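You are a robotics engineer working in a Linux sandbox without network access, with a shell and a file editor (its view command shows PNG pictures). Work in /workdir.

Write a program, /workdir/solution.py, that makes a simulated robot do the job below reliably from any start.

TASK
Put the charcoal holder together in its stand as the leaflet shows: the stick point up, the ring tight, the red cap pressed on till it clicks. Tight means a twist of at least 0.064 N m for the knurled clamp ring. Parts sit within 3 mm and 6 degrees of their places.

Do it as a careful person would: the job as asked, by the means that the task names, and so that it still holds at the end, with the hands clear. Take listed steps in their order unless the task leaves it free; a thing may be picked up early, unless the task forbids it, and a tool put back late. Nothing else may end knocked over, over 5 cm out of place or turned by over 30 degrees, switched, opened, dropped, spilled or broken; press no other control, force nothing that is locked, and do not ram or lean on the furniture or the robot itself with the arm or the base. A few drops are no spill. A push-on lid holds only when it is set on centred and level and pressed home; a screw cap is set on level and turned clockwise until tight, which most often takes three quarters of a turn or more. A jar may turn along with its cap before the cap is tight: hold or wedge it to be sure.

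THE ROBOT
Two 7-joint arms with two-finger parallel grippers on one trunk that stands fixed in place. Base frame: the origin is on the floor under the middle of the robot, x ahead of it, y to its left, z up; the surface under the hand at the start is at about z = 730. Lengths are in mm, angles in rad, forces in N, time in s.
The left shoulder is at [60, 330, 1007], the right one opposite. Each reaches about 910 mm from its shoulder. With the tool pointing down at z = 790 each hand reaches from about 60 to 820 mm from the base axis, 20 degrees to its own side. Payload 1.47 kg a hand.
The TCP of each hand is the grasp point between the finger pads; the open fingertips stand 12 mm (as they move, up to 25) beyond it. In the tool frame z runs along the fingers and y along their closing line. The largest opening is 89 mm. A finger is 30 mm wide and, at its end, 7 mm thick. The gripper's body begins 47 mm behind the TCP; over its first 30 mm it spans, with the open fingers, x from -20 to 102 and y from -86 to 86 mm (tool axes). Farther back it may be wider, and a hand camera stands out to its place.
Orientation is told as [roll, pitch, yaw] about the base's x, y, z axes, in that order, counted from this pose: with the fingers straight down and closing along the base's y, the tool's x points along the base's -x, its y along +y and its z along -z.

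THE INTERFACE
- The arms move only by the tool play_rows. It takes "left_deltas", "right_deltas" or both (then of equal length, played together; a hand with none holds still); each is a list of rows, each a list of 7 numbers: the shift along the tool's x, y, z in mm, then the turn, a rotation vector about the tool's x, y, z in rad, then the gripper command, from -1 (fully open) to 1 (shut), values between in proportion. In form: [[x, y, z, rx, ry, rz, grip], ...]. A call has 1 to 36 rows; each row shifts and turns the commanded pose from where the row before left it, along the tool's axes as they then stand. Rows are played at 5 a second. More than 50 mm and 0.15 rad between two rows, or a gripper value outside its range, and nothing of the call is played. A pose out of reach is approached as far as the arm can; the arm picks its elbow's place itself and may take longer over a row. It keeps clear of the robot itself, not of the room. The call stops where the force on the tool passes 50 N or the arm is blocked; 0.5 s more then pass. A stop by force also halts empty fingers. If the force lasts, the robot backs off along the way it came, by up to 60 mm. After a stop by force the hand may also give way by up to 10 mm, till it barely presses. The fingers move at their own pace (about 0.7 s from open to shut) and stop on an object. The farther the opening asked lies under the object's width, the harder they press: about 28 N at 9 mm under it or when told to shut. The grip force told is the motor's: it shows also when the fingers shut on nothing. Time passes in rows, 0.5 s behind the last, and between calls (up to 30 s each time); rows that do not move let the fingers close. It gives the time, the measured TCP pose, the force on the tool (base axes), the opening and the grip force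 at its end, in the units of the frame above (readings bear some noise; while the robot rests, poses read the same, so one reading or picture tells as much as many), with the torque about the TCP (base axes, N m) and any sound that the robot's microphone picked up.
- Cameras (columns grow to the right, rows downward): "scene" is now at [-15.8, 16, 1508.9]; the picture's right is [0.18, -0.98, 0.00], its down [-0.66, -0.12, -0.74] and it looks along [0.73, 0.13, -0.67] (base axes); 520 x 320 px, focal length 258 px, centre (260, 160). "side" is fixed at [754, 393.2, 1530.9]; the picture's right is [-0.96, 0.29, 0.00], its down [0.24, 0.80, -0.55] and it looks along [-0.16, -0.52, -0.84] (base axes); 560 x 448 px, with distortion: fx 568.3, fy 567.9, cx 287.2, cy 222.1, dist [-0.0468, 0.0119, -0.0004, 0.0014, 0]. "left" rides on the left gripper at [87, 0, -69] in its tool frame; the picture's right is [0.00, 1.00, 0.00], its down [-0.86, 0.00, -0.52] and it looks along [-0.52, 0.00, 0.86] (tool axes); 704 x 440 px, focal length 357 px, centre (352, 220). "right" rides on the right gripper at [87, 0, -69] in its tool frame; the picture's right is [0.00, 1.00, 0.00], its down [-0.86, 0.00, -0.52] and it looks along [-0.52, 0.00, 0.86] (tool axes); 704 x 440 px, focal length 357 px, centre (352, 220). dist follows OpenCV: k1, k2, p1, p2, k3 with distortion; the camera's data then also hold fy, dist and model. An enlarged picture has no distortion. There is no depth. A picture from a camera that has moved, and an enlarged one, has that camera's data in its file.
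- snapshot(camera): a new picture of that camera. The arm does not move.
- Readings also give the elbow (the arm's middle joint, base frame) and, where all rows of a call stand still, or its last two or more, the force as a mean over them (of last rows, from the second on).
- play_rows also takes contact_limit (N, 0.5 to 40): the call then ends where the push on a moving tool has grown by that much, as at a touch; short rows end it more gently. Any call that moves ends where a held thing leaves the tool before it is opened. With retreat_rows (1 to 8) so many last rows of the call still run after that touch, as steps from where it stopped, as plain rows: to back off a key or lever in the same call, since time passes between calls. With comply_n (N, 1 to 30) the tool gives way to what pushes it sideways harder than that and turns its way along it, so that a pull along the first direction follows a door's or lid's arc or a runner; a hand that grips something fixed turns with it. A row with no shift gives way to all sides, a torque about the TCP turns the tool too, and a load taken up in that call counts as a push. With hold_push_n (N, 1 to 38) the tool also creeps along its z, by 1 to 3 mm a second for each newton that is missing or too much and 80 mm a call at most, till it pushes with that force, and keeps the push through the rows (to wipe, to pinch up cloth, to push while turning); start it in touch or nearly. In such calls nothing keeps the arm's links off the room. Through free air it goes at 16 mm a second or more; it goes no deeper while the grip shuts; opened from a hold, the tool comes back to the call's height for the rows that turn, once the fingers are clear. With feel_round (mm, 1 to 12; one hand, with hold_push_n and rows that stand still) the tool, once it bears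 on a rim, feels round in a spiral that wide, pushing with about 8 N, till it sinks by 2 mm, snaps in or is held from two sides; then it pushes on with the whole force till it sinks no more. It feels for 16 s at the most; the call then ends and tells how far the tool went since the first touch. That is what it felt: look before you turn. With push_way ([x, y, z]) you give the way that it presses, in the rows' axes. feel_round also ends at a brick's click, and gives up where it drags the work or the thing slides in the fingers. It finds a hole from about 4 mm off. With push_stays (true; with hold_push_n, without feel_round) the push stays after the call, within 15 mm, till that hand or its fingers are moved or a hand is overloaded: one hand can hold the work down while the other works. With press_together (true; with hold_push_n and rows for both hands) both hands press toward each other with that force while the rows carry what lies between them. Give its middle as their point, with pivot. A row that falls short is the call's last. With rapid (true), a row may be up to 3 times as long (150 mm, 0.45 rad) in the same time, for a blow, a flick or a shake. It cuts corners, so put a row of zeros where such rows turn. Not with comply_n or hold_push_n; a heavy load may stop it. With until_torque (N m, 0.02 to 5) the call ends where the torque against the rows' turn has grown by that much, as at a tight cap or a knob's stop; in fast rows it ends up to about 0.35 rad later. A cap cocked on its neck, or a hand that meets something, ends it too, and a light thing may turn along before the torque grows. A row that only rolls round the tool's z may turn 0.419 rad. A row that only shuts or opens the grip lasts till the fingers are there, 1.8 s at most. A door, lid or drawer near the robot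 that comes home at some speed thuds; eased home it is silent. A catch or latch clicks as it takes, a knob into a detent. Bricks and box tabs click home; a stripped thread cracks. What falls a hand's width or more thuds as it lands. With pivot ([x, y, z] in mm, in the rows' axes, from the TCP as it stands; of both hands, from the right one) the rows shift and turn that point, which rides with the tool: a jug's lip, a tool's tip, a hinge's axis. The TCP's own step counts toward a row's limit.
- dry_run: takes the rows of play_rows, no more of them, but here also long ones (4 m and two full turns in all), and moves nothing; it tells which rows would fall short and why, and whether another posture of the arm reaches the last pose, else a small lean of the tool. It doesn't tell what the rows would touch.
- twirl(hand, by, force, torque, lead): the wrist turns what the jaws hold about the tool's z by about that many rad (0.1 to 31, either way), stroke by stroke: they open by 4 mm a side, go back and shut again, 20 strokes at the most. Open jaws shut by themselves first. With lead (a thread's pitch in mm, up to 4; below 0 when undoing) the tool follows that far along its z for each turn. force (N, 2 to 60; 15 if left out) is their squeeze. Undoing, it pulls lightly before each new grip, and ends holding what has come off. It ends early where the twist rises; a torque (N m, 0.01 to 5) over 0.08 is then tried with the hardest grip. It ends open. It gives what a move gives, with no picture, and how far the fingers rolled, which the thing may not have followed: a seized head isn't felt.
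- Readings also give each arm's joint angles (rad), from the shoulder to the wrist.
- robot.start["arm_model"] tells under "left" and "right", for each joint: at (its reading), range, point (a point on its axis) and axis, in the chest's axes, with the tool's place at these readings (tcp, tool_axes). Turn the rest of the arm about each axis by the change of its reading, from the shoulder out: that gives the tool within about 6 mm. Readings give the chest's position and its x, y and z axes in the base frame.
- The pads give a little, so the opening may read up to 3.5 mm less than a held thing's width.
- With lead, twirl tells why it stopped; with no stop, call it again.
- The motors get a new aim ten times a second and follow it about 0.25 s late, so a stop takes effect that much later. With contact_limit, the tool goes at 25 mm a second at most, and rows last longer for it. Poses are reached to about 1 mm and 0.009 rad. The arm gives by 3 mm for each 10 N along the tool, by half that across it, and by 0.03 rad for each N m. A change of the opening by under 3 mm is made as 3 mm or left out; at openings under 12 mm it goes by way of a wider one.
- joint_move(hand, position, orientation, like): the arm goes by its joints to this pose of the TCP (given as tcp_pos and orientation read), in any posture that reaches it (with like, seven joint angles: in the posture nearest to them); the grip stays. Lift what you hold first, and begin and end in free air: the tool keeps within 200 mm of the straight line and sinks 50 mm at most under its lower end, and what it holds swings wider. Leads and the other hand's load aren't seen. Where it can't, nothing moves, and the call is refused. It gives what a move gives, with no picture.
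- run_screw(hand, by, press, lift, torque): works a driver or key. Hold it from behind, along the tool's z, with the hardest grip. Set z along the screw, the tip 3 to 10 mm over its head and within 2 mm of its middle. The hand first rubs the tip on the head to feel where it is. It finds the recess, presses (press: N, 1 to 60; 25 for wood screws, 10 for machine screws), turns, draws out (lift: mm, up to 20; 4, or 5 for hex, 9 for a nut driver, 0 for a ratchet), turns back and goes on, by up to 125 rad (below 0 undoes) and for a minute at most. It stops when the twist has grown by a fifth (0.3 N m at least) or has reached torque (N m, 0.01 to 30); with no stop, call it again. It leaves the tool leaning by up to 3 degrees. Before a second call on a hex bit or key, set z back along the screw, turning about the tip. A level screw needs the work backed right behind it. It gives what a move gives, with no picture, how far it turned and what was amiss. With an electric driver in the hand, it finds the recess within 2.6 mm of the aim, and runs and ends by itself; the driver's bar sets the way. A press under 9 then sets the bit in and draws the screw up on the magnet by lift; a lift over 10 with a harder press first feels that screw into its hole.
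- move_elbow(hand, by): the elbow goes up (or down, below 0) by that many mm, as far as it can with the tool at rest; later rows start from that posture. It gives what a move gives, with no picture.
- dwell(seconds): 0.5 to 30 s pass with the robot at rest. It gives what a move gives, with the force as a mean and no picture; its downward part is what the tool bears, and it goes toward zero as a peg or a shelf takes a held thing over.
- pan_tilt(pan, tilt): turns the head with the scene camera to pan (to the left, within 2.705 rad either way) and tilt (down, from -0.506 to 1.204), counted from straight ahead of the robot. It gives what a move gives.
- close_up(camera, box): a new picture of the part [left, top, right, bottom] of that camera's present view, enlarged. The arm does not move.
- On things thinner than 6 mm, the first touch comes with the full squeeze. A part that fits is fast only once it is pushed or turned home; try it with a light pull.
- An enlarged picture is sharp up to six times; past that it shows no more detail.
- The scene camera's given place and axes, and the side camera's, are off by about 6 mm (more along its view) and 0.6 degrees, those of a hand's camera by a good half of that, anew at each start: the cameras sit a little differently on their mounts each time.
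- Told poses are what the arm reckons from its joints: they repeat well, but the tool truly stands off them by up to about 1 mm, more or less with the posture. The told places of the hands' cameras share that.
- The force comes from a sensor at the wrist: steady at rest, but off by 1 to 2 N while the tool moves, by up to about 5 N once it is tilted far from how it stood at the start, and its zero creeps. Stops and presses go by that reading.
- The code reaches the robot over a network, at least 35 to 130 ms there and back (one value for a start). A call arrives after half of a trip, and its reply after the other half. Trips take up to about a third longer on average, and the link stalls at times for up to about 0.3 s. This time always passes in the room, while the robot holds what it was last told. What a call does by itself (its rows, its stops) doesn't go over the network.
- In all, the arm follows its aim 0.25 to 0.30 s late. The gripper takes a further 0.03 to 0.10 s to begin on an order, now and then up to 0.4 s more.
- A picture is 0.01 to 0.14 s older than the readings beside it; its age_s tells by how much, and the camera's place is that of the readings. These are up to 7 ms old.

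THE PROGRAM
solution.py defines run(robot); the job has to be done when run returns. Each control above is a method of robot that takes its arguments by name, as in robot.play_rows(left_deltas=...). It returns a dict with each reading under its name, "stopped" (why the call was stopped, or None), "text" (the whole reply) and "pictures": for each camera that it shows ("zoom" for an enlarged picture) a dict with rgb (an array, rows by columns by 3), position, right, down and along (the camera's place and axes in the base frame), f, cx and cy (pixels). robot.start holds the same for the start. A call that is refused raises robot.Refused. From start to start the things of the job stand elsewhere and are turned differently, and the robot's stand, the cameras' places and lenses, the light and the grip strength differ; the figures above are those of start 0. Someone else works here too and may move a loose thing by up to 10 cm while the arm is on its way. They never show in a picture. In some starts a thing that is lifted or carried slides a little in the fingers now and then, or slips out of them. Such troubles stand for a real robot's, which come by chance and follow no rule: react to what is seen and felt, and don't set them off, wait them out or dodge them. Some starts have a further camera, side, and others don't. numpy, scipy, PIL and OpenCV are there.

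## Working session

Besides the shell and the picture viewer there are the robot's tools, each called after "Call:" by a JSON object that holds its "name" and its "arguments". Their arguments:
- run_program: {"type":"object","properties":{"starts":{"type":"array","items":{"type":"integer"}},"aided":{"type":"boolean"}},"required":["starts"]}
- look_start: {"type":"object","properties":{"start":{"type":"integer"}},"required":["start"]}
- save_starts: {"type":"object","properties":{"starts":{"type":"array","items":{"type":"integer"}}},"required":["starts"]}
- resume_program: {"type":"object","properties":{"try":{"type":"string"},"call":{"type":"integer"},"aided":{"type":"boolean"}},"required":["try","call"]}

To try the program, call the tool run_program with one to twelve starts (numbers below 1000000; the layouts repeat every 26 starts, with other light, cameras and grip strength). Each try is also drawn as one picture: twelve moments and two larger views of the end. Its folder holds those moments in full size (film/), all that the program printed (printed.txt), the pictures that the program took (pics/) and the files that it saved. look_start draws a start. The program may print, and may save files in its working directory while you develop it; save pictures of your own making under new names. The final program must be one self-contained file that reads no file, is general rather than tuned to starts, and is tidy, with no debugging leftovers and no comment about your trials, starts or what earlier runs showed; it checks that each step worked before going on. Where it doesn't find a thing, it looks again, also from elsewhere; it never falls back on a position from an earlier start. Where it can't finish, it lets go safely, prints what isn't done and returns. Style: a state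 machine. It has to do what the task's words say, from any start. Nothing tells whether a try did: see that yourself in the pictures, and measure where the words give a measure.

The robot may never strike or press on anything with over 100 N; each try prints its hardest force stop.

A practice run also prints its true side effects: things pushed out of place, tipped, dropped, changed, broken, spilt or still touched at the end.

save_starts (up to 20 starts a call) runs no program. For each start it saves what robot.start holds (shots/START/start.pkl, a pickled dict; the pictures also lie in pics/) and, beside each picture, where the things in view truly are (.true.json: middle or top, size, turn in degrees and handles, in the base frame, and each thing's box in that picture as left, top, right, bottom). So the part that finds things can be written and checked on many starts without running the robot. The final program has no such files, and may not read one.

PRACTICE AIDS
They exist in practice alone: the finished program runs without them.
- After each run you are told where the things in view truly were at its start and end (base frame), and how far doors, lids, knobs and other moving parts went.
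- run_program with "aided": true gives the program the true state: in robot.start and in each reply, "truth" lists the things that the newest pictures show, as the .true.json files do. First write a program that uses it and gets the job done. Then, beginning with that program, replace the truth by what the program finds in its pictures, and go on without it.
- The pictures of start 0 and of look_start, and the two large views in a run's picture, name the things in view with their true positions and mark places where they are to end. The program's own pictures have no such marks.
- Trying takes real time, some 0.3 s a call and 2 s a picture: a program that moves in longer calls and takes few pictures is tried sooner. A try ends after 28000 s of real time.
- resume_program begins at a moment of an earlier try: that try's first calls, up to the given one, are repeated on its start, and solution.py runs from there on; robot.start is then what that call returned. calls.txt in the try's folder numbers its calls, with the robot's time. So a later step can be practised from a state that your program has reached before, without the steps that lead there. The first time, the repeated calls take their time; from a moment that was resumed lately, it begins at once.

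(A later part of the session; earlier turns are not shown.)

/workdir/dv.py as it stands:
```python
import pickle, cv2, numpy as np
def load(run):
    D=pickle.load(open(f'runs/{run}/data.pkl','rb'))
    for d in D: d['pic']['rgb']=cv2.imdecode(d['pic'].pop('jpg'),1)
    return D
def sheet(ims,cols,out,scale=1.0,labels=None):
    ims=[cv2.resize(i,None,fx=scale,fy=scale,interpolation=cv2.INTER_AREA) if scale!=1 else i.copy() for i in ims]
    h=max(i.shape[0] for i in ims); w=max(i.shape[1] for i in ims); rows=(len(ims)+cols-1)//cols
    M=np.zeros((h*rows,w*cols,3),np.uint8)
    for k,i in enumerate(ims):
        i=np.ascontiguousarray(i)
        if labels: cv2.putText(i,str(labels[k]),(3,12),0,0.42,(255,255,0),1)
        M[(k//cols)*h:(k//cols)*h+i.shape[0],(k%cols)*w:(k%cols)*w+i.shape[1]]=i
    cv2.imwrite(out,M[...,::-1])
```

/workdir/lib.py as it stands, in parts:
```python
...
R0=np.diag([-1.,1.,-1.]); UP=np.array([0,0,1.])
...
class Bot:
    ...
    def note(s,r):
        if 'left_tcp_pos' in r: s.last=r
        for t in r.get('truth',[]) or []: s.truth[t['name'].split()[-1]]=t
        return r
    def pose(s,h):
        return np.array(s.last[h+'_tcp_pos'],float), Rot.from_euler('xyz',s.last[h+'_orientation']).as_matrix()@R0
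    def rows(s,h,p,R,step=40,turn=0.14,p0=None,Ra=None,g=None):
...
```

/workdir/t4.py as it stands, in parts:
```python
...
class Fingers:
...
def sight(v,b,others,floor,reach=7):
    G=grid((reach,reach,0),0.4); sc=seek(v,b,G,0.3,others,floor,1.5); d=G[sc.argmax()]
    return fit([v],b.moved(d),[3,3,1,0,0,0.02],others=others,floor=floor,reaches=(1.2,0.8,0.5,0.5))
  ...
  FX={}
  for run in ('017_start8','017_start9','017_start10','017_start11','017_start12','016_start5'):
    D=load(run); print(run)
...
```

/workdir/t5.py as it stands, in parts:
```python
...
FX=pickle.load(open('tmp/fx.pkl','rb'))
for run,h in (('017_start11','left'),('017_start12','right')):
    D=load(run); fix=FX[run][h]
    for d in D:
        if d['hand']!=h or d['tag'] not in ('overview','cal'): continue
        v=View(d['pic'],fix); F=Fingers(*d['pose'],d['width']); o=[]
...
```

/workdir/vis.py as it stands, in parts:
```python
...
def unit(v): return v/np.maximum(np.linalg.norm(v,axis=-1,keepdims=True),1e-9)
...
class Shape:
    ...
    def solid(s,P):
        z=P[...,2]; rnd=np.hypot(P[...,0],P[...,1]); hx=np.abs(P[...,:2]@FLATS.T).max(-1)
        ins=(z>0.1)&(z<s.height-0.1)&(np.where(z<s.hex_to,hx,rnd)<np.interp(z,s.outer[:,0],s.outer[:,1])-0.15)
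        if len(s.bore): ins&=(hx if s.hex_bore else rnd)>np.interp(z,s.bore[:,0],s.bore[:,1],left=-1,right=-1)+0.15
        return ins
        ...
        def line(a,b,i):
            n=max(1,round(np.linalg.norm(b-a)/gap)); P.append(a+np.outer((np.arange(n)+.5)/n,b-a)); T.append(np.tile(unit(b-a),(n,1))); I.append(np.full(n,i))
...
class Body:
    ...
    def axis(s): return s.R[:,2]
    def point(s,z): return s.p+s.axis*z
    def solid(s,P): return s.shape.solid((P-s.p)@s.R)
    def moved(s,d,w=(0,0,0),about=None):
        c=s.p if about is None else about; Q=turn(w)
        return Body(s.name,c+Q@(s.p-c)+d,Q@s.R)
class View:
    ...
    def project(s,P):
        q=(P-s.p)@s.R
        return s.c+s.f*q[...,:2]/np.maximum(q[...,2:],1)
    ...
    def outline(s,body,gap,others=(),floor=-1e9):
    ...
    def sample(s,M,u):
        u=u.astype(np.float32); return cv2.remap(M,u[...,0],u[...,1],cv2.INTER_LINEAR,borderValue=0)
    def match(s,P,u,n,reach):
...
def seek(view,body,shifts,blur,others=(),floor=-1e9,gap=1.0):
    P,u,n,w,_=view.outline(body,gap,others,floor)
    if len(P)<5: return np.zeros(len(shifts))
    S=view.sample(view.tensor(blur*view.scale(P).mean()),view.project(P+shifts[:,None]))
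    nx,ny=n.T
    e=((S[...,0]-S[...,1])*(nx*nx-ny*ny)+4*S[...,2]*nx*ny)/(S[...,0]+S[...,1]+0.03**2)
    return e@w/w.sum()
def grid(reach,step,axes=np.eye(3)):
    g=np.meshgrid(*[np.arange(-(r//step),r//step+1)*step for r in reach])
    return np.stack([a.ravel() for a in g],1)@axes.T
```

View /workdir/tmp/s.png

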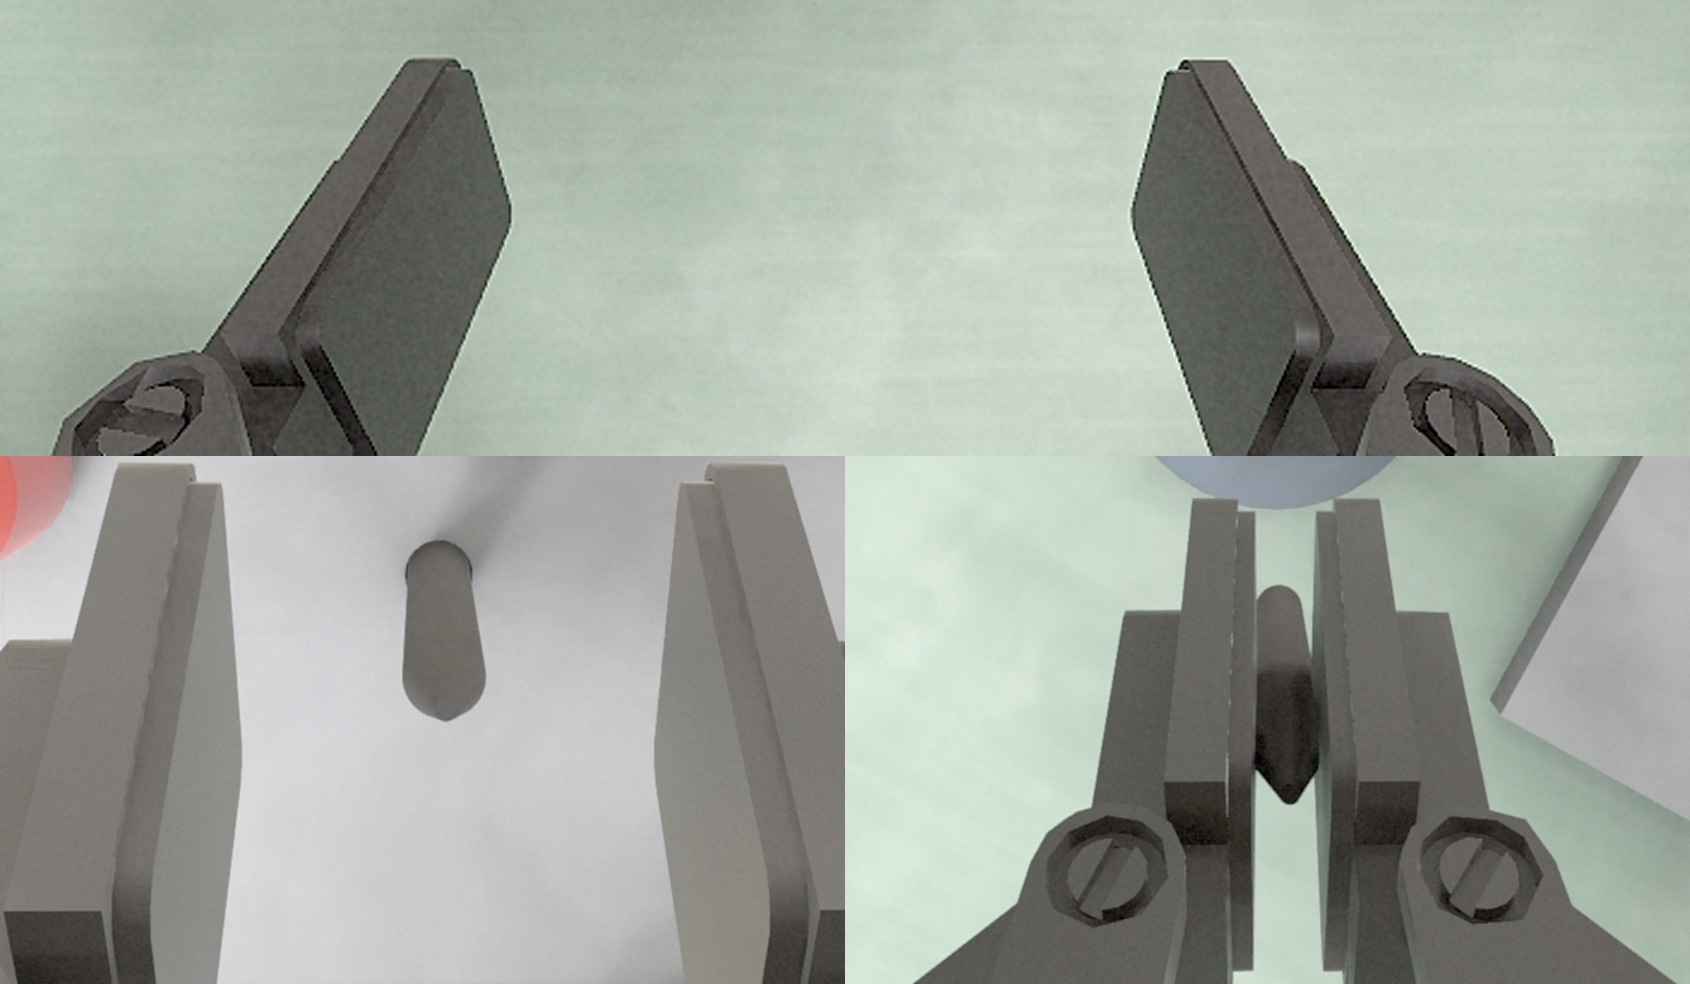

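Call:
{"name": "save_starts", "arguments": {"starts": [26,27,28,29,30,31,32,33,34,35,36,37,38,52,53,54,55,56,57,58]}}

```text
shots/26: start.pkl, pics/000_scene.true.json, pics/000_right.true.json, pics/000_left.true.json, pics/000_side.true.json
shots/27: start.pkl, pics/000_scene.true.json, pics/000_right.true.json, pics/000_left.true.json, pics/000_side.true.json
shots/28: start.pkl, pics/000_scene.true.json, pics/000_right.true.json, pics/000_left.true.json, pics/000_side.true.json
shots/29: start.pkl, pics/000_scene.true.json, pics/000_right.true.json, pics/000_left.true.json, pics/000_side.true.json
shots/30: start.pkl, pics/000_scene.true.json, pics/000_right.true.json, pics/000_left.true.json, pics/000_side.true.json
shots/31: start.pkl, pics/000_scene.true.json, pics/000_right.true.json, pics/000_left.true.json, pics/000_side.true.json
shots/32: start.pkl, pics/000_scene.true.json, pics/000_right.true.json, pics/000_left.true.json, pics/000_side.true.json
shots/33: start.pkl, pics/000_scene.true.json, pics/000_right.true.json, pics/000_left.true.json, pics/000_side.true.json
shots/34: start.pkl, pics/000_scene.true.json, pics/000_right.true.json, pics/000_left.true.json, pics/000_side.true.json
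shots/35: start.pkl, pics/000_scene.true.json, pics/000_right.true.json, pics/000_left.true.json, pics/000_side.true.json
shots/36: start.pkl, pics/000_scene.true.json, pics/000_right.true.json, pics/000_left.true.json, pics/000_side.true.json
shots/37: start.pkl, pics/000_scene.true.json, pics/000_right.true.json, pics/000_left.true.json, pics/000_side.true.json
shots/38: start.pkl, pics/000_scene.true.json, pics/000_right.true.json, pics/000_left.true.json, pics/000_side.true.json
shots/52: start.pkl, pics/000_scene.true.json, pics/000_right.true.json, pics/000_left.true.json, pics/000_side.true.json
shots/53: start.pkl, pics/000_scene.true.json, pics/000_right.true.json, pics/000_left.true.json, pics/000_side.true.json
shots/54: start.pkl, pics/000_scene.true.json, pics/000_right.true.json, pics/000_left.true.json, pics/000_side.true.json
shots/55: start.pkl, pics/000_scene.true.json, pics/000_right.true.json, pics/000_left.true.json, pics/000_side.true.json
shots/56: start.pkl, pics/000_scene.true.json, pics/000_right.true.json, pics/000_left.true.json, pics/000_side.true.json
shots/57: start.pkl, pics/000_scene.true.json, pics/000_right.true.json, pics/000_left.true.json, pics/000_side.true.json
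shots/58: start.pkl, pics/000_scene.true.json, pics/000_right.true.json, pics/000_left.true.json, pics/000_side.true.json
```

```bash
cd /workdir && cat > t6.py <<'EOF'
from dv import *; from vis import *; import sys, glob
np.set_printoptions(precision=2,suppress=True,linewidth=150)
from lib import R0
def toolview(pic):
    q=dict(pic); q['position']=np.array([86.7,0,-69.4]); q['right']=np.array([0,1.,0]); q['down']=np.array([-0.856,0,-0.517]); q['along']=np.array([-0.517,0,0.856]); return q
pics=[]
for f in sorted(glob.glob('shots/*/start.pkl'),key=lambda f:int(f.split('/')[1])):
    s=pickle.load(open(f,'rb'))
    for h in ('left','right'): pics.append((f.split('/')[1]+h,toolview(s['pictures'][h]),s[h+'_width']))
print(len(pics),{p[2] for p in pics})
W=44.35
L=np.array([[(-11,W,11),(11,W,11)],[(-14,W,8),(-14,W,-25)],[(15,W+7,9),(15,W+7,-5)],[(14.5,W+2.5,11.4),(14.5,W+6.5,11.4)]],float)
ims=[]
for n,p,w in pics[:8]:
    v=View(p); im=cv2.resize(p['rgb'],None,fx=2,fy=2)
    for a,b in L:
        for sg in (1,-1):
            u=(v.project(np.array([a,b])*[1,sg,1])+0.5)*2; cv2.line(im,tuple(u[0].astype(int).tolist()),tuple(u[1].astype(int).tolist()),(255,0,0),1)
    ims.append(im[480:])
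sheet(ims,2,'tmp/s.png',0.65)
EOF
python t6.py
```

```text
66 {88.7, 88.8, 88.9}
```

View /workdir/tmp/s.png

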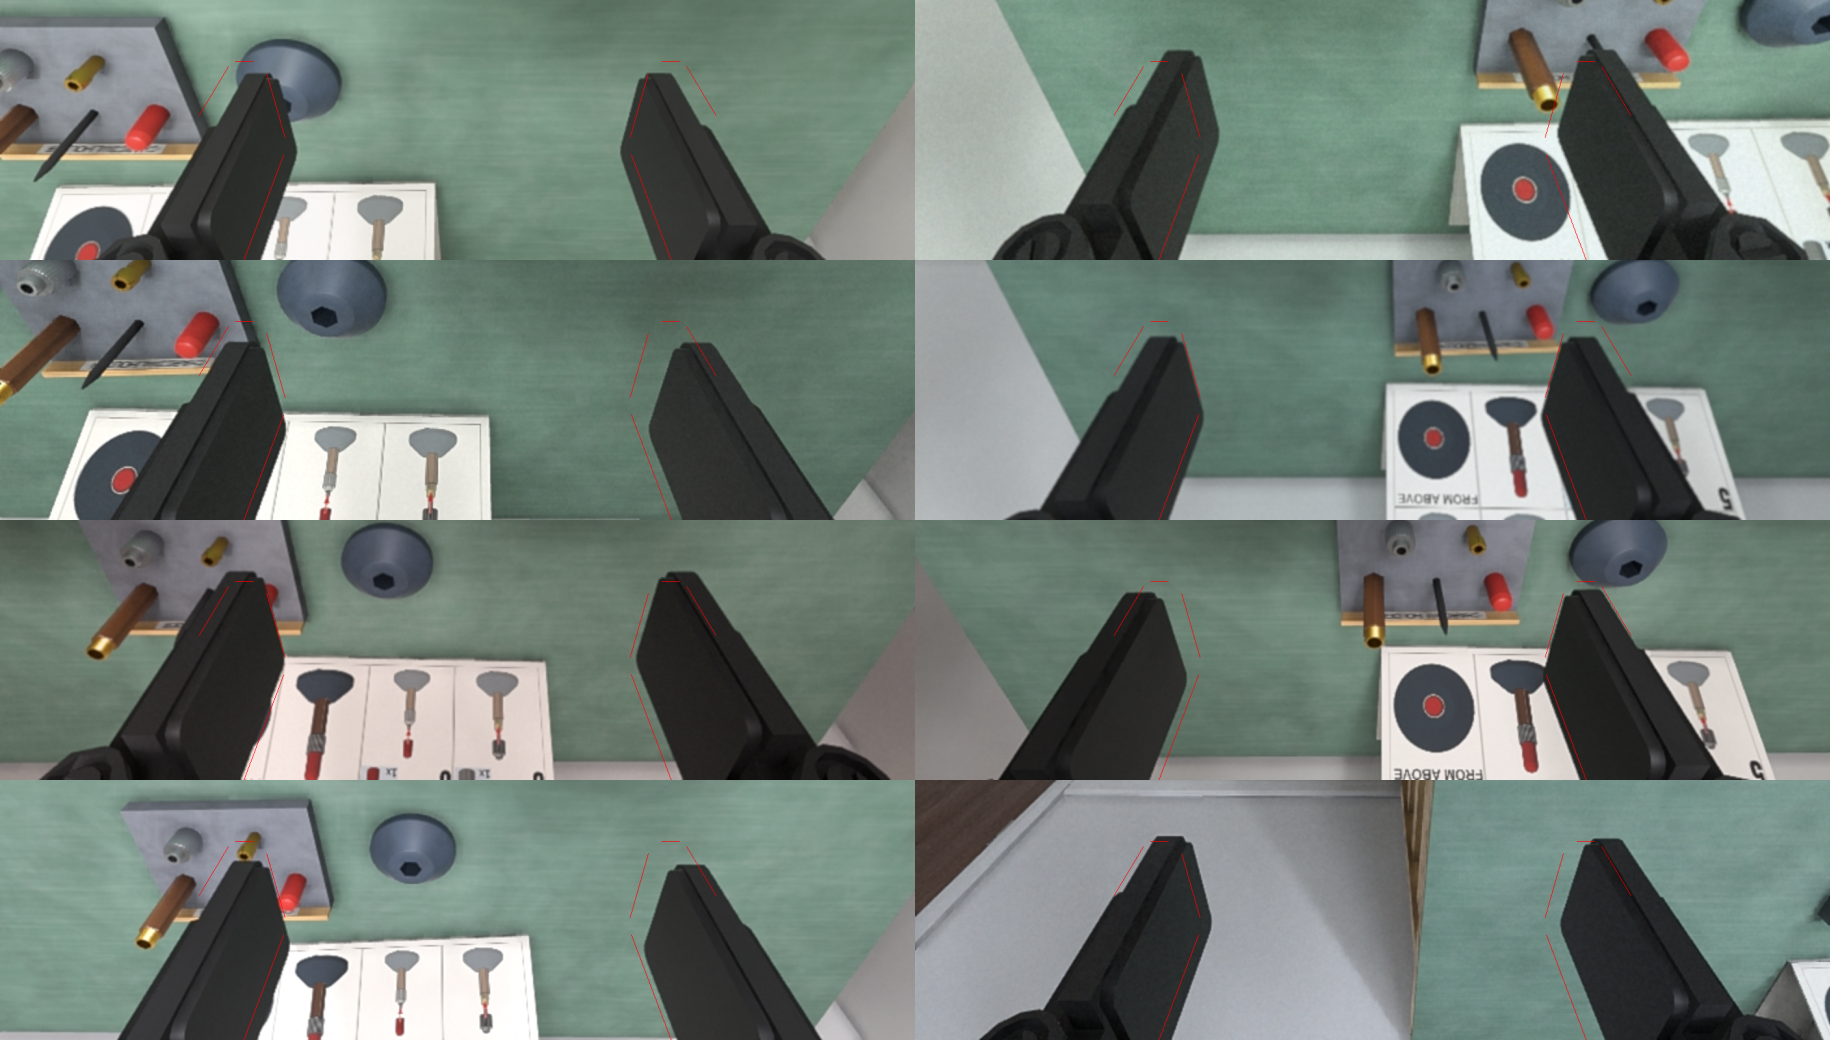

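```bash
cd /workdir && cat > t6.py <<'EOF'
from dv import *; from vis import *; import sys, glob
np.set_printoptions(precision=2,suppress=True,linewidth=150)
def toolview(pic):
    q=dict(pic); q['position']=np.array([86.7,0,-69.4]); q['right']=np.array([0,1.,0]); q['down']=np.array([-0.856,0,-0.517]); q['along']=np.array([-0.517,0,0.856]); return q
W=44.35
L=np.array([[(11,W,11.2),(-11,W,11.2)],[(-14,W,8),(-14,W,-22)],[(15,W+7,-3),(15,W+7,9)],[(14.5,W+6.3,11.4),(14.5,W+3,11.4)]],float)
def pts(L):
    P=[];T=[];I=[];F=[]
    for sg in (1,-1):
        for k,(a,b) in enumerate(L*[1,sg,1]):
            n=int(np.linalg.norm(b-a)/0.7); f=(np.arange(n)+.5)/n
            P.append(a+np.outer(f,b-a)); T.append(np.tile(sg*unit(b-a),(n,1))); I.append(np.full(n,k)); F.append(np.c_[f,np.full(n,sg)])
    return np.vstack(P),np.vstack(T),np.concatenate(I),np.vstack(F)
def normals(v,P,T):
    u=v.project(P); t=unit(v.project(P+0.1*T)-u); return u,np.c_[t[:,1],-t[:,0]]
def coarse(p,L):
    v=View(p); P,T,I,F=pts(L); P,T=P[::4],T[::4]; u,n=normals(v,P,T)
    G=grid((11,11,11),0.7,v.R); U=v.project(P-G[:,None]); im=np.log(cv2.GaussianBlur(p['rgb'].max(2).astype('f4'),(0,0),1)+20)
    sc=np.tanh(2*(v.sample(im,U+2*n)-v.sample(im,U-2*n))).mean(1)
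    return np.r_[G[sc.argmax()]@v.R,0,0,0],sc.max()
def lin(p,fix,L,reach):
    v=View(p,fix); P,T,I,F=pts(L); u,n=normals(v,P,T); ok=u[:,1]<436; P,T,I,F,u,n=[a[ok] for a in (P,T,I,F,u,n)]
    g,r,st=v.match(P,u,n,reach); J=-np.c_[g@v.R,np.cross(P-v.p,g)@v.R]
    return J,r,st/(1+(r/(0.25*reach))**2)/0.15**2,g,I,F
SIG=np.array([3,3,3,.005,.005,.005])
def fingerfix(p,L):
    fix,sc=coarse(p,L)
    for reach in (1.5,1,.7,.6,.6,.6):
        J,r,w,*_=lin(p,fix,L,reach); fix=fix+np.linalg.solve(J.T@(J*w[:,None])+np.diag(SIG**-2),J.T@(w*r)-fix/SIG**2)
    return fix,sc,np.sqrt(np.median(r**2))
if __name__=='__main__':
    pics=[]
    for f in sorted(glob.glob('shots/*/start.pkl'),key=lambda f:int(f.split('/')[1])):
        s=pickle.load(open(f,'rb'))
        for h in ('left','right'): pics.append((f.split('/')[1]+h,toolview(s['pictures'][h])))
    R=[coarse(p,L) for n,p in pics]; FX=np.array([r[0] for r in R]); print(np.array([r[1] for r in R]))
    for it,reach in enumerate((1.5,1.5,1,1,.7,.6,.6,.6,.6,.6)):
        N=24+6*len(pics); H=np.zeros((N,N)); v=np.zeros(N); rs=[]
        for k,(n,p) in enumerate(pics):
            Jc,r,w,g,I,F=lin(p,FX[k],L,reach); J=np.zeros((len(r),N)); J[:,24+6*k:30+6*k]=Jc; gs=g*np.c_[np.ones(len(r)),F[:,1],np.ones(len(r))]
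            for i in range(len(r)): J[i,6*I[i]:6*I[i]+3]=gs[i]*(1-F[i,0]); J[i,6*I[i]+3:6*I[i]+6]=gs[i]*F[i,0]
            H+=J.T@(J*w[:,None]); v+=J.T@(w*r); rs.append(np.median(np.abs(r)))
        pr=np.r_[np.full(24,10.),np.tile(SIG**-2,len(pics))]; v[24:]-=(FX/SIG**2).ravel()
        for k,ax in enumerate((0,2,2,1)): pr[6*k+ax]=pr[6*k+3+ax]=1e8
        x=np.linalg.solve(H+np.diag(pr),v); L=L+x[:24].reshape(4,2,3); FX+=x[24:].reshape(-1,6)
    print(L); print('mean',FX.mean(0)*[1,1,1,1e3,1e3,1e3],'sd',FX.std(0)*[1,1,1,1e3,1e3,1e3]); print(np.array(rs))
    print('posterior sd',np.sqrt(np.diag(np.linalg.inv(H[24:30,24:30]+np.diag(SIG**-2))))*[1,1,1,1e3,1e3,1e3])
    for (n,p),f in zip(pics,FX):
        if n[:-4] in ('8','9','10','11','12','5') or n[:-5] in ('8','9','10','11','12','5'): print(n,f*[1,1,1,1e3,1e3,1e3])
    pickle.dump(L,open('tmp/L.pkl','wb'))
EOF
time python t6.py
```

```text
[0.15 0.15 0.17 0.18 0.17 0.15 0.2  0.12 0.21 0.15 0.16 0.15 0.14 0.11 0.2  0.1  0.12 0.1  0.24 0.12 0.12 0.13 0.16 0.11 0.18 0.1  0.15 0.15 0.16
 0.16 0.13 0.19 0.22 0.12 0.16 0.17 0.14 0.11 0.18 0.14 0.1  0.16 0.1  0.12 0.08 0.15 0.14 0.15 0.22 0.12 0.11 0.14 0.19 0.13 0.17 0.15 0.19 0.1
 0.22 0.12 0.14 0.13 0.18 0.12 0.13 0.12]
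[[[ 11.    43.89  10.22]
  [-11.    44.33  10.99]]

 [[-10.7   45.08   8.  ]
  [ -8.32  43.7  -22.  ]]

 [[ 17.51  52.71  -3.  ]
  [ 17.89  52.45   9.  ]]

 [[ 17.01  50.65  13.43]
  [ 16.86  47.35  13.61]]]
mean [-0.67  1.43  0.8  -0.32 -0.94 -0.03] sd [8.61 5.68 6.99 2.28 4.16 6.08]
[0.27 0.25 0.19 0.18 0.27 0.32 0.2  0.3  0.28 0.29 0.29 0.29 0.31 0.36 0.19 0.35 0.33 0.24 0.32 0.26 0.19 0.18 0.23 0.19 0.22 0.26 0.19 0.26 0.34
 0.24 0.24 0.27 0.39 0.21 0.38 0.29 0.33 0.28 0.17 0.25 0.29 0.23 0.42 0.39 0.31 0.28 0.21 0.35 0.25 0.32 0.25 0.27 0.39 0.3  0.21 0.42 0.34 0.47
 0.3  0.41 0.26 0.11 0.32 0.32 0.31 0.44]
posterior sd [0.49 0.51 0.32 4.11 3.32 3.39]
5left [  9.41 -12.24   2.07   6.58   0.63  -5.25]
5right [ 5.65  6.18  7.36 -2.99 -1.74 -2.34]
8left [-10.     5.83   6.92  -1.28  -2.21  -5.78]
8right [ 9.45  6.64  7.68 -1.5   1.11 -2.3 ]
9left [-9.82  0.77  0.84 -1.94 -4.81  1.32]
9right [10.28  7.22  7.74  1.03  1.79 -1.32]
10left [  5.66  -7.57   5.01   2.08  -3.21 -12.91]
10right [  8.7    3.65   7.38  -1.83  -3.45 -17.39]
11left [-9.71  6.75  6.46 -2.11 -5.67  0.07]
11right [-1.66 -9.93 -7.26  0.94 -0.87 -3.69]
12left [-10.26   5.45 -10.12  -2.33  -3.7    9.22]
12right [  0.32 -11.85 -10.59   3.35  10.    23.44]
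52left [  2.95  -6.68  -8.45   3.16  -4.42 -15.69]
53left [-5.82  5.06  7.93 -3.62 -4.89 12.37]
54left [-10.36  -4.02   1.21   2.02  -2.4    0.09]
55left [-9.61 -0.89 -1.   -1.21 -2.25  2.74]
56left [ 9.38  5.25  8.35 -0.48  0.31 -4.47]
57left [-8.65  6.16 -7.05 -2.09 -8.17 -2.54]
58left [  4.12   5.91 -11.23  -1.08   3.7   -5.99]
real	0m22.441s
user	0m35.219s
sys	0m1.286s
```

```bash
cd /workdir && sed -i 's/v.sample(im,U+2\*n)-v.sample(im,U-2\*n)/v.sample(im,U-2*n)-v.sample(im,U+2*n)/' t6.py && python - <<'EOF'
from t6 import *
s=pickle.load(open('shots/0/start.pkl','rb')); v=View(toolview(s['pictures']['left']))
P,T,I,F=pts(L); u,n=normals(v,P,T)
for sg in (1,-1):
    for k in range(4):
        i=np.where((I==k)&(F[:,1]==sg))[0][0]; print(sg,k,u[i],n[i])
EOF
```

```text
1 0 [497.72 296.76] [0.96 0.27]
1 1 [485.7  359.81] [ 0.94 -0.35]
1 2 [546.14 321.33] [-0.85  0.52]
1 3 [519.96 286.67] [0. 1.]
-1 0 [205.28 296.76] [-0.96  0.27]
-1 1 [217.3  359.81] [-0.94 -0.35]
-1 2 [156.86 321.33] [0.85 0.52]
-1 3 [183.04 286.67] [0. 1.]
```

```bash
cd /workdir && time python t6.py
```

```text
[0.79 0.85 0.69 0.81 0.77 0.75 0.74 0.87 0.72 0.86 0.79 0.88 0.86 0.9  0.8  0.77 0.9  0.86 0.84 0.84 0.72 0.9  0.81 0.8  0.84 0.81 0.76 0.77 0.84
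 0.86 0.82 0.87 0.76 0.79 0.66 0.72 0.87 0.59 0.76 0.88 0.84 0.74 0.77 0.84 0.82 0.85 0.79 0.84 0.71 0.81 0.8  0.8  0.69 0.86 0.84 0.85 0.78 0.9
 0.86 0.84 0.68 0.83 0.74 0.84 0.8  0.81]
[[[ 11.    44.42  11.4 ]
  [-11.    44.54  11.55]]

 [[-14.95  44.55   8.  ]
  [-14.11  44.18 -22.  ]]

 [[ 15.85  51.19  -3.  ]
  [ 15.83  51.18   9.  ]]

 [[ 15.19  50.65  10.78]
  [ 15.31  47.35  10.65]]]
mean [-0.27  0.12  0.19 -0.02 -0.12  0.33] sd [2.21 2.06 4.03 3.84 2.97 3.6 ]
[0.05 0.06 0.04 0.07 0.05 0.05 0.04 0.04 0.04 0.05 0.05 0.05 0.07 0.05 0.05 0.05 0.06 0.05 0.05 0.05 0.06 0.05 0.06 0.06 0.06 0.05 0.04 0.04 0.05
 0.05 0.06 0.05 0.04 0.04 0.05 0.04 0.05 0.04 0.04 0.05 0.04 0.06 0.05 0.07 0.06 0.05 0.06 0.05 0.05 0.05 0.05 0.06 0.05 0.04 0.05 0.05 0.05 0.05
 0.05 0.04 0.04 0.05 0.07 0.05 0.05 0.06]
posterior sd [0.32 0.36 0.14 3.23 2.2  0.88]
5left [-2.57 -0.05  5.99 -3.19  1.93 -2.33]
5right [-3.58  0.3  -6.12 -3.49 -5.32 -2.55]
8left [ 3.47  2.66 -2.23 -5.41 -1.28 -1.52]
8right [-1.65  0.82 -2.69  5.59  4.09  0.16]
9left [-2.43  1.83  2.74 -6.85  1.11  0.34]
9right [-0.44 -1.27 -0.89 -2.44  3.09 -1.73]
10left [ 1.07  0.01  0.85 -7.86 -0.73 -1.84]
10right [-2.67  0.93 -3.54  0.14 -0.26  1.39]
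11left [-0.16 -1.36 -3.2   1.83  0.1   1.17]
11right [-0.26  0.02  2.62 -6.97 -1.27 -3.24]
12left [ 1.84  1.41 -5.16 -6.23 -0.78 -5.55]
12right [-0.18  0.83 -0.07  1.02  1.33 -0.54]
52left [ 1.84 -2.93  5.43 -5.21 -2.62 -7.75]
53left [-2.86 -0.16 -1.24  0.11 -1.76  5.19]
54left [-1.35 -0.71  2.83 -0.43  7.84  3.31]
55left [-0.65  0.45 -1.83  2.37 -2.85 -7.51]
56left [-3.98  0.49  4.15 -2.49 -3.07 -2.2 ]
57left [-2.12 -3.11 -5.28  5.2   0.46 -0.21]
58left [-1.99  0.58  3.08  5.61  3.98 -4.62]
real	0m22.475s
user	0m35.910s
sys	0m1.190s
```

```bash
cd /workdir && cat > t7.py <<'EOF'
from t6 import *; from t1 import tb; from t4 import Fingers
import matplotlib; matplotlib.use('Agg'); import matplotlib.pyplot as plt
EOF
python t7.py 2>&1 | tail -1; cat > t7.py <<'EOF'
from t6 import *; from t1 import tb; from t4 import Fingers
import json
from lib import R0
L=pickle.load(open('tmp/L.pkl','rb'))
st={n:[] for n in [*SHAPES,'table','board','paper','rail','finger']}
def feat(rgb):
    l=np.log(cv2.GaussianBlur(rgb.astype('f4'),(0,0),0.7)+8); return np.dstack([l[...,0]-l[...,1],l[...,2]-l[...,1],l.mean(2)])
def use(pic,pose,d):
    fix=fingerfix(toolview(pic),L)[0]; v=View(pic,fix); F=Fingers(*pose,88.7); f=feat(pic['rgb'])
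    def patch(P):
        P=np.array(P,float); u=v.project(P); ok=(u>3).all(1)&(u<v.size-4).all(1)&~F.solid(P[:,None]+unit(v.p-P)[:,None]*np.arange(0,500,4)[:,None]).any(1)
        return f[u[ok,1].astype(int),u[ok,0].astype(int)]
    B=np.array(d['truth']['board']['centre']); t=patch(B*[1,1,0]+[-160,0,730]+grid((60,150,0),10))
    if len(t)<20: return
    ref=np.median(t,0); st['table'].append(t-ref); refs.append(ref)
    st['board'].append(patch(B*[1,1,0]+[-12,0,748]+grid((8,80,0),4))-ref); st['rail'].append(patch(B*[1,1,0]+[71,0,762]+grid((0,80,0),4))-ref)
    if 'leaflet' in d['truth']: st['paper'].append(patch(np.array(d['truth']['leaflet']['centre'])*[1,1,0]+[-80,0,770]+grid((0,150,0),4))-ref)
    st['finger'].append(f[400:420,[190,510]].reshape(-1,3)-ref)
    for n in SHAPES:
        if n not in d['truth']: continue
        b=tb(d,n); a=v.outline(b,1,[F],747 if n!='stand' else 0)[1]
        if len(a)<10 or len(a)<len(v.outline(b,1,[],747 if n!='stand' else 0)[1]): continue
        m=np.zeros(f.shape[:2],'u1'); cv2.fillConvexPoly(m,cv2.convexHull(a.astype('i4')),1); m=cv2.erode(m,np.ones((3,3)))
        if m.sum()>10: st[n].append(f[m>0]-ref)
refs=[]
for run in ('017_start7','017_start8','017_start9','017_start10','017_start11','017_start12','016_start5'):
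    for d in load(run):
        if d['tag']=='overview': use(d['pic'],d['pose'],d)
for p in glob.glob('shots/*/start.pkl'):
    s=pickle.load(open(p,'rb')); T=json.load(open(p.replace('start.pkl','pics/000_scene.true.json'))); T=T['things'] if isinstance(T,dict) else T
    d={'truth':{t['name'].split()[-1]:t for t in T}}
    if 'board' not in d['truth']: continue
    for h in ('left','right'): use(s['pictures'][h],(np.array(s[h+'_tcp_pos']),Rot.from_euler('xyz',s[h+'_orientation']).as_matrix()@R0),d)
print('table ref',np.percentile(refs,[0,50,100],axis=0).T.tolist())
for n,a in st.items():
    a=[x for x in a if len(x)>5]; M=np.array([np.median(x,0) for x in a]); A=np.vstack([x[np.random.randint(len(x),size=200)] for x in a])
    print(f'{n:7s}',len(a),'medians',*[np.percentile(M[:,k],[2,50,98]) for k in range(3)],' pixels',*[np.percentile(A[:,k],[5,95]) for k in range(3)])
EOF
time python t7.py
```

```text
ModuleNotFoundError: No module named 'matplotlib'
table ref [[-0.23961734771728516, -0.17314684391021729, -0.0029277801513671875], [-0.19459247589111328, -0.10886263847351074, -0.050937652587890625], [4.787023067474365, 5.037970781326294, 5.2703022956848145]]
stand   70 medians [0.04 0.05 0.12] [0.13 0.21 0.23] [-0.91 -0.48 -0.31]  pixels [-0.    0.11] [0.08 0.25] [-1.13 -0.17]
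barrel  69 medians [0.18 0.49 0.53] [-0.27 -0.21  0.1 ] [-1.07 -0.71 -0.46]  pixels [0.17 0.57] [-0.8  0.1] [-1.39  0.02]
collet  70 medians [0.17 0.34 0.38] [-0.63 -0.55  0.06] [-1.14 -0.68 -0.37]  pixels [0.16 0.53] [-0.86  0.09] [-1.53 -0.13]
stick   70 medians [0.13 0.16 0.19] [0.05 0.11 0.13] [-1.24 -0.98 -0.56]  pixels [0.11 0.23] [-0.01  0.15] [-1.31 -0.18]
ring    69 medians [0.13 0.15 0.18] [0.08 0.1  0.13] [-0.81 -0.35 -0.2 ]  pixels [0.09 0.19] [0.06 0.15] [-0.94 -0.05]
cap     70 medians [0.12 1.16 1.25] [0.02 0.04 0.1 ] [-1.28 -0.66 -0.35]  pixels [0.12 1.29] [-0.01  0.13] [-1.24 -0.16]
table   70 medians [0. 0. 0.] [0. 0. 0.] [-0.  0.  0.]  pixels [-0.02  0.02] [-0.02  0.01] [-0.25  0.1 ]
board   70 medians [0.14 0.15 0.16] [0.11 0.14 0.15] [-0.38 -0.11  0.07]  pixels [0.14 0.24] [0.01 0.16] [-0.62  0.06]
paper   5 medians [0.16 0.17 0.2 ] [0.07 0.07 0.09] [-0.12  0.22  0.29]  pixels [0.08 0.21] [0.04 0.19] [-0.81  0.45]
rail    65 medians [0.15 0.33 0.41] [-0.28 -0.19  0.05] [-1.09  0.13  0.34]  pixels [0.15 0.51] [-0.31  0.09] [-1.05  0.31]
finger  70 medians [0.03 0.15 0.18] [-0.    0.05  0.08] [-1.26 -1.04 -0.3 ]  pixels [-0.01  0.19] [-0.02  0.09] [-1.32  0.09]
real	0m24.609s
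user	0m22.671s
sys	0m1.911s
```

```bash
cd /workdir && cat > t8.py <<'EOF'
from t6 import *; from t1 import tb; from t4 import Fingers, sight
from lib import R0
L=pickle.load(open('tmp/L.pkl','rb'))
tips=[]
for run in ('017_start8','017_start9','017_start10','017_start11','017_start12','016_start5'):
    D=load(run); FX={d['hand']:fingerfix(toolview(d['pic']),L)[0] for d in D if d['tag']=='overview'}
    o=[];o2=[]
    for d in D:
        if d['hand']=='scene': continue
        fix=FX[d['hand']]
        if ':' not in d['tag'] and d['tag'].split()[0] in ('carried','released','over','near'):
            v=View(toolview(d['pic']),fix); P,T,I,F=pts(L); k=(I==3); P,T,F=P[k],T[k],F[k]; P=P+np.c_[0*F[:,0],F[:,1]*(d['width']-88.7)/2,0*F[:,0]]
            zs=np.arange(5,18,.05); u,n=normals(v,P+[0,0,12],T); U=v.project(P+zs[:,None,None]*UP); im=np.log(d['pic']['rgb'].max(2).astype('f4')+20)
            sc=(v.sample(im,U-1*n)-v.sample(im,U+1*n)).mean(1); tips.append((d['width'],12+zs[sc.argmax()]))
        if d['tag'].startswith('near') and ':' in d['tag']:
            n=d['tag'].split(':')[1]; b=tb(d,n); v=View(d['pic'],fix); b2,q=sight(v,b,[Fingers(*d['pose'],d['width'])],747,4)
            b2,q=fit([v],b2,[3,3,3,0,0,0.02],floor=747,reaches=(.8,.5,.5)); o.append(f'{n[:3]} {(b2.p-b.p).round(1)} {q:.2f}')
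        if d['tag'].endswith(':held'):
            n=d['tag'].split()[1].split(':')[0]; b=tb(d,n); v=View(d['pic'],fix); p,R=d['pose']; A=np.array([np.cross(R[:,1],UP),R[:,1],UP]).T; Fg=Fingers(p,R,d['width']+1)
            G=grid((5,1,8),0.4,A); sc=seek(v,b,G,0.25,[Fg],gap=1.5); b1=b.moved(G[sc.argmax()])
            b2,q=fit([v],b1,[3,1,5,0.003,0.03,0.003],axes=A,others=[Fg],reaches=(1,.8,.5,.5,.4,.4),about=b1.point(b.shape.height/2))
            o2.append(f'{n[:3]} {((b2.p-b.p)@A).round(1)} y{((b2.p-p)@R[:,1]):.1f} p{b2.axis@A[:,0]*57.3:.1f}/{d["truth"][n]["tilt"]} {q:.2f}')
    print(run,'near',*o,sep=' | '); print('   held',*o2,sep=' | ')
tips=np.array(tips)
for w in (8,16,20,22,27,32,36,40,44,46,50): 
    k=np.abs(tips[:,0]-w)<1; print(w,np.percentile(tips[k,1],[25,50,75]))
EOF
time python t8.py
```

```text
017_start8 | near | bar [-0.1 -0.7 -1.5] 0.85 | col [ 0.2 -0.6 -1.8] 0.77 | sti [ 0.2 -0.8 -0.3] 0.77 | rin [ 0.5 -0.5 -0.4] 0.55 | cap [-0.1 -0.8 -1.7] 0.88
   held | bar [-0.1  0.9 -1.9] y-0.9 p0.1/0 0.73 | col [ 0.6  1.1 -0.6] y0.6 p-0.5/0 0.75 | sti [ 0.7  0.7 -3.3] y-0.1 p0.4/0 0.72 | rin [ 0.   0.6 -1.9] y-1.3 p0.2/0 0.65 | cap [ 0.9  1.  -1.6] y0.1 p0.0/0 0.93
017_start9 | near | bar [-0.5 -0.  -0.9] 0.86 | col [-0.6 -0.2 -1.4] 0.80 | sti [-0.3  0.   0.3] 0.76 | rin [-0.5  0.  -0.3] 0.61 | cap [-0.6 -0.1 -1.1] 0.90
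   held | bar [ 0.5  0.7 -1.7] y1.1 p-0.0/0 0.79 | col [ 0.2  0.3 -0.2] y0.7 p-0.2/2 0.69 | sti [ 0.2  0.4 -2.6] y0.1 p0.1/0 0.78 | rin [ 1.2  0.9 -3.4] y-0.0 p0.4/1 0.61 | cap [ 0.4  0.4 -1. ] y-0.0 p-0.1/0 0.89
017_start10 | near | bar [ 0.1 -0.6 -0.1] 0.87 | col [-0.2 -0.1 -0.5] 0.77 | sti [-0.1 -0.4  0.4] 0.75 | rin [-0.  -0.5  0.2] 0.56 | cap [-0.4 -0.3 -1. ] 0.91
   held | bar [ 0.6  0.5 -1.1] y0.7 p-0.3/0 0.79 | col [ 0.4  0.3 -0.1] y0.1 p-0.5/0 0.83 | sti [ 0.6  1.1 -1.6] y0.0 p-0.1/0 0.69 | rin [ 0.2 -0.  -1.2] y-1.0 p0.0/0 0.67 | cap [ 0.6  0.8 -1.2] y0.2 p-0.2/0 0.91
017_start11 | near | bar [ 0.1  0.9 -0.7] 0.83 | col [ 1.1  2.2 -1.9] 0.78 | sti [0.7 0.6 0.4] 0.77 | rin [ 0.3  0.2 -0.3] 0.63 | cap [ 0.   0.4 -1.5] 0.91
   held | bar [ 0.  -0.2 -1.3] y0.1 p-0.3/0 0.78 | col [ 1.5 -1.2 -4.8] y0.9 p-0.7/2 0.45 | sti [ 0.1 -0.5 -3.2] y-0.2 p0.5/0 0.77 | rin [-0.3  0.3 -1.3] y0.6 p-0.2/0 0.66 | cap [-0.4  0.3 -1.1] y-0.2 p-0.3/0 0.93
017_start12 | near | bar [-0.6  1.4 -1.7] 0.75 | col [ 0.4  0.4 -1.1] 0.75 | sti [-0.5  1.5 -0.5] 0.77 | rin [ 0.9  0.4 -0. ] 0.65 | cap [ 0.3  0.5 -1.4] 0.93
   held | bar [ 2.3 -1.  -2.2] y0.9 p-0.6/0 0.36 | col [-0.2 -0.3 -0.9] y-0.3 p-0.5/1 0.72 | sti [-3.7 -1.   5.9] y0.3 p0.1/0 0.34 | rin [ 0.4 -0.3 -2. ] y0.2 p-0.3/0 0.61 | cap [ 0.1 -0.7 -1.2] y-0.5 p-0.5/0 0.92
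016_start5 | near | bar [-0.7 -0.1 -2.6] 0.85 | col [-0.2 -0.2 -1.6] 0.79 | sti [ 0.1 -0.  -0.5] 0.78 | rin [-0.3 -0.2 -1.3] 0.65 | cap [-0.5 -0.5 -1.6] 0.90
   held | bar [ 0.   0.9 -0.3] y-0.1 p-0.1/0 0.80 | col [-0.1  0.3 -0. ] y-1.3 p-0.6/0 0.78 | sti [ 0.8  0.3 -4.3] y0.0 p0.1/0 0.75 | rin [ 0.   0.7 -2.8] y-0.8 p0.2/0 0.60 | cap [ 0.4  0.7 -1.4] y-0.4 p-0.3/0 0.90
8 [24.46 24.5  24.57]
16 [24.66 24.87 24.97]
20 [24.86 24.92 25.02]
22 [24.76 24.82 24.92]
27 [24.5  24.55 24.71]
32 [24.4  24.45 24.5 ]
36 [23.95 23.95 23.99]
40 [23.7 23.7 23.9]
44 [23.16 23.4  23.44]
46 [22.89 22.95 22.96]
50 [22.35 22.45 22.45]
real	0m15.830s
user	0m16.986s
sys	0m0.496s
```

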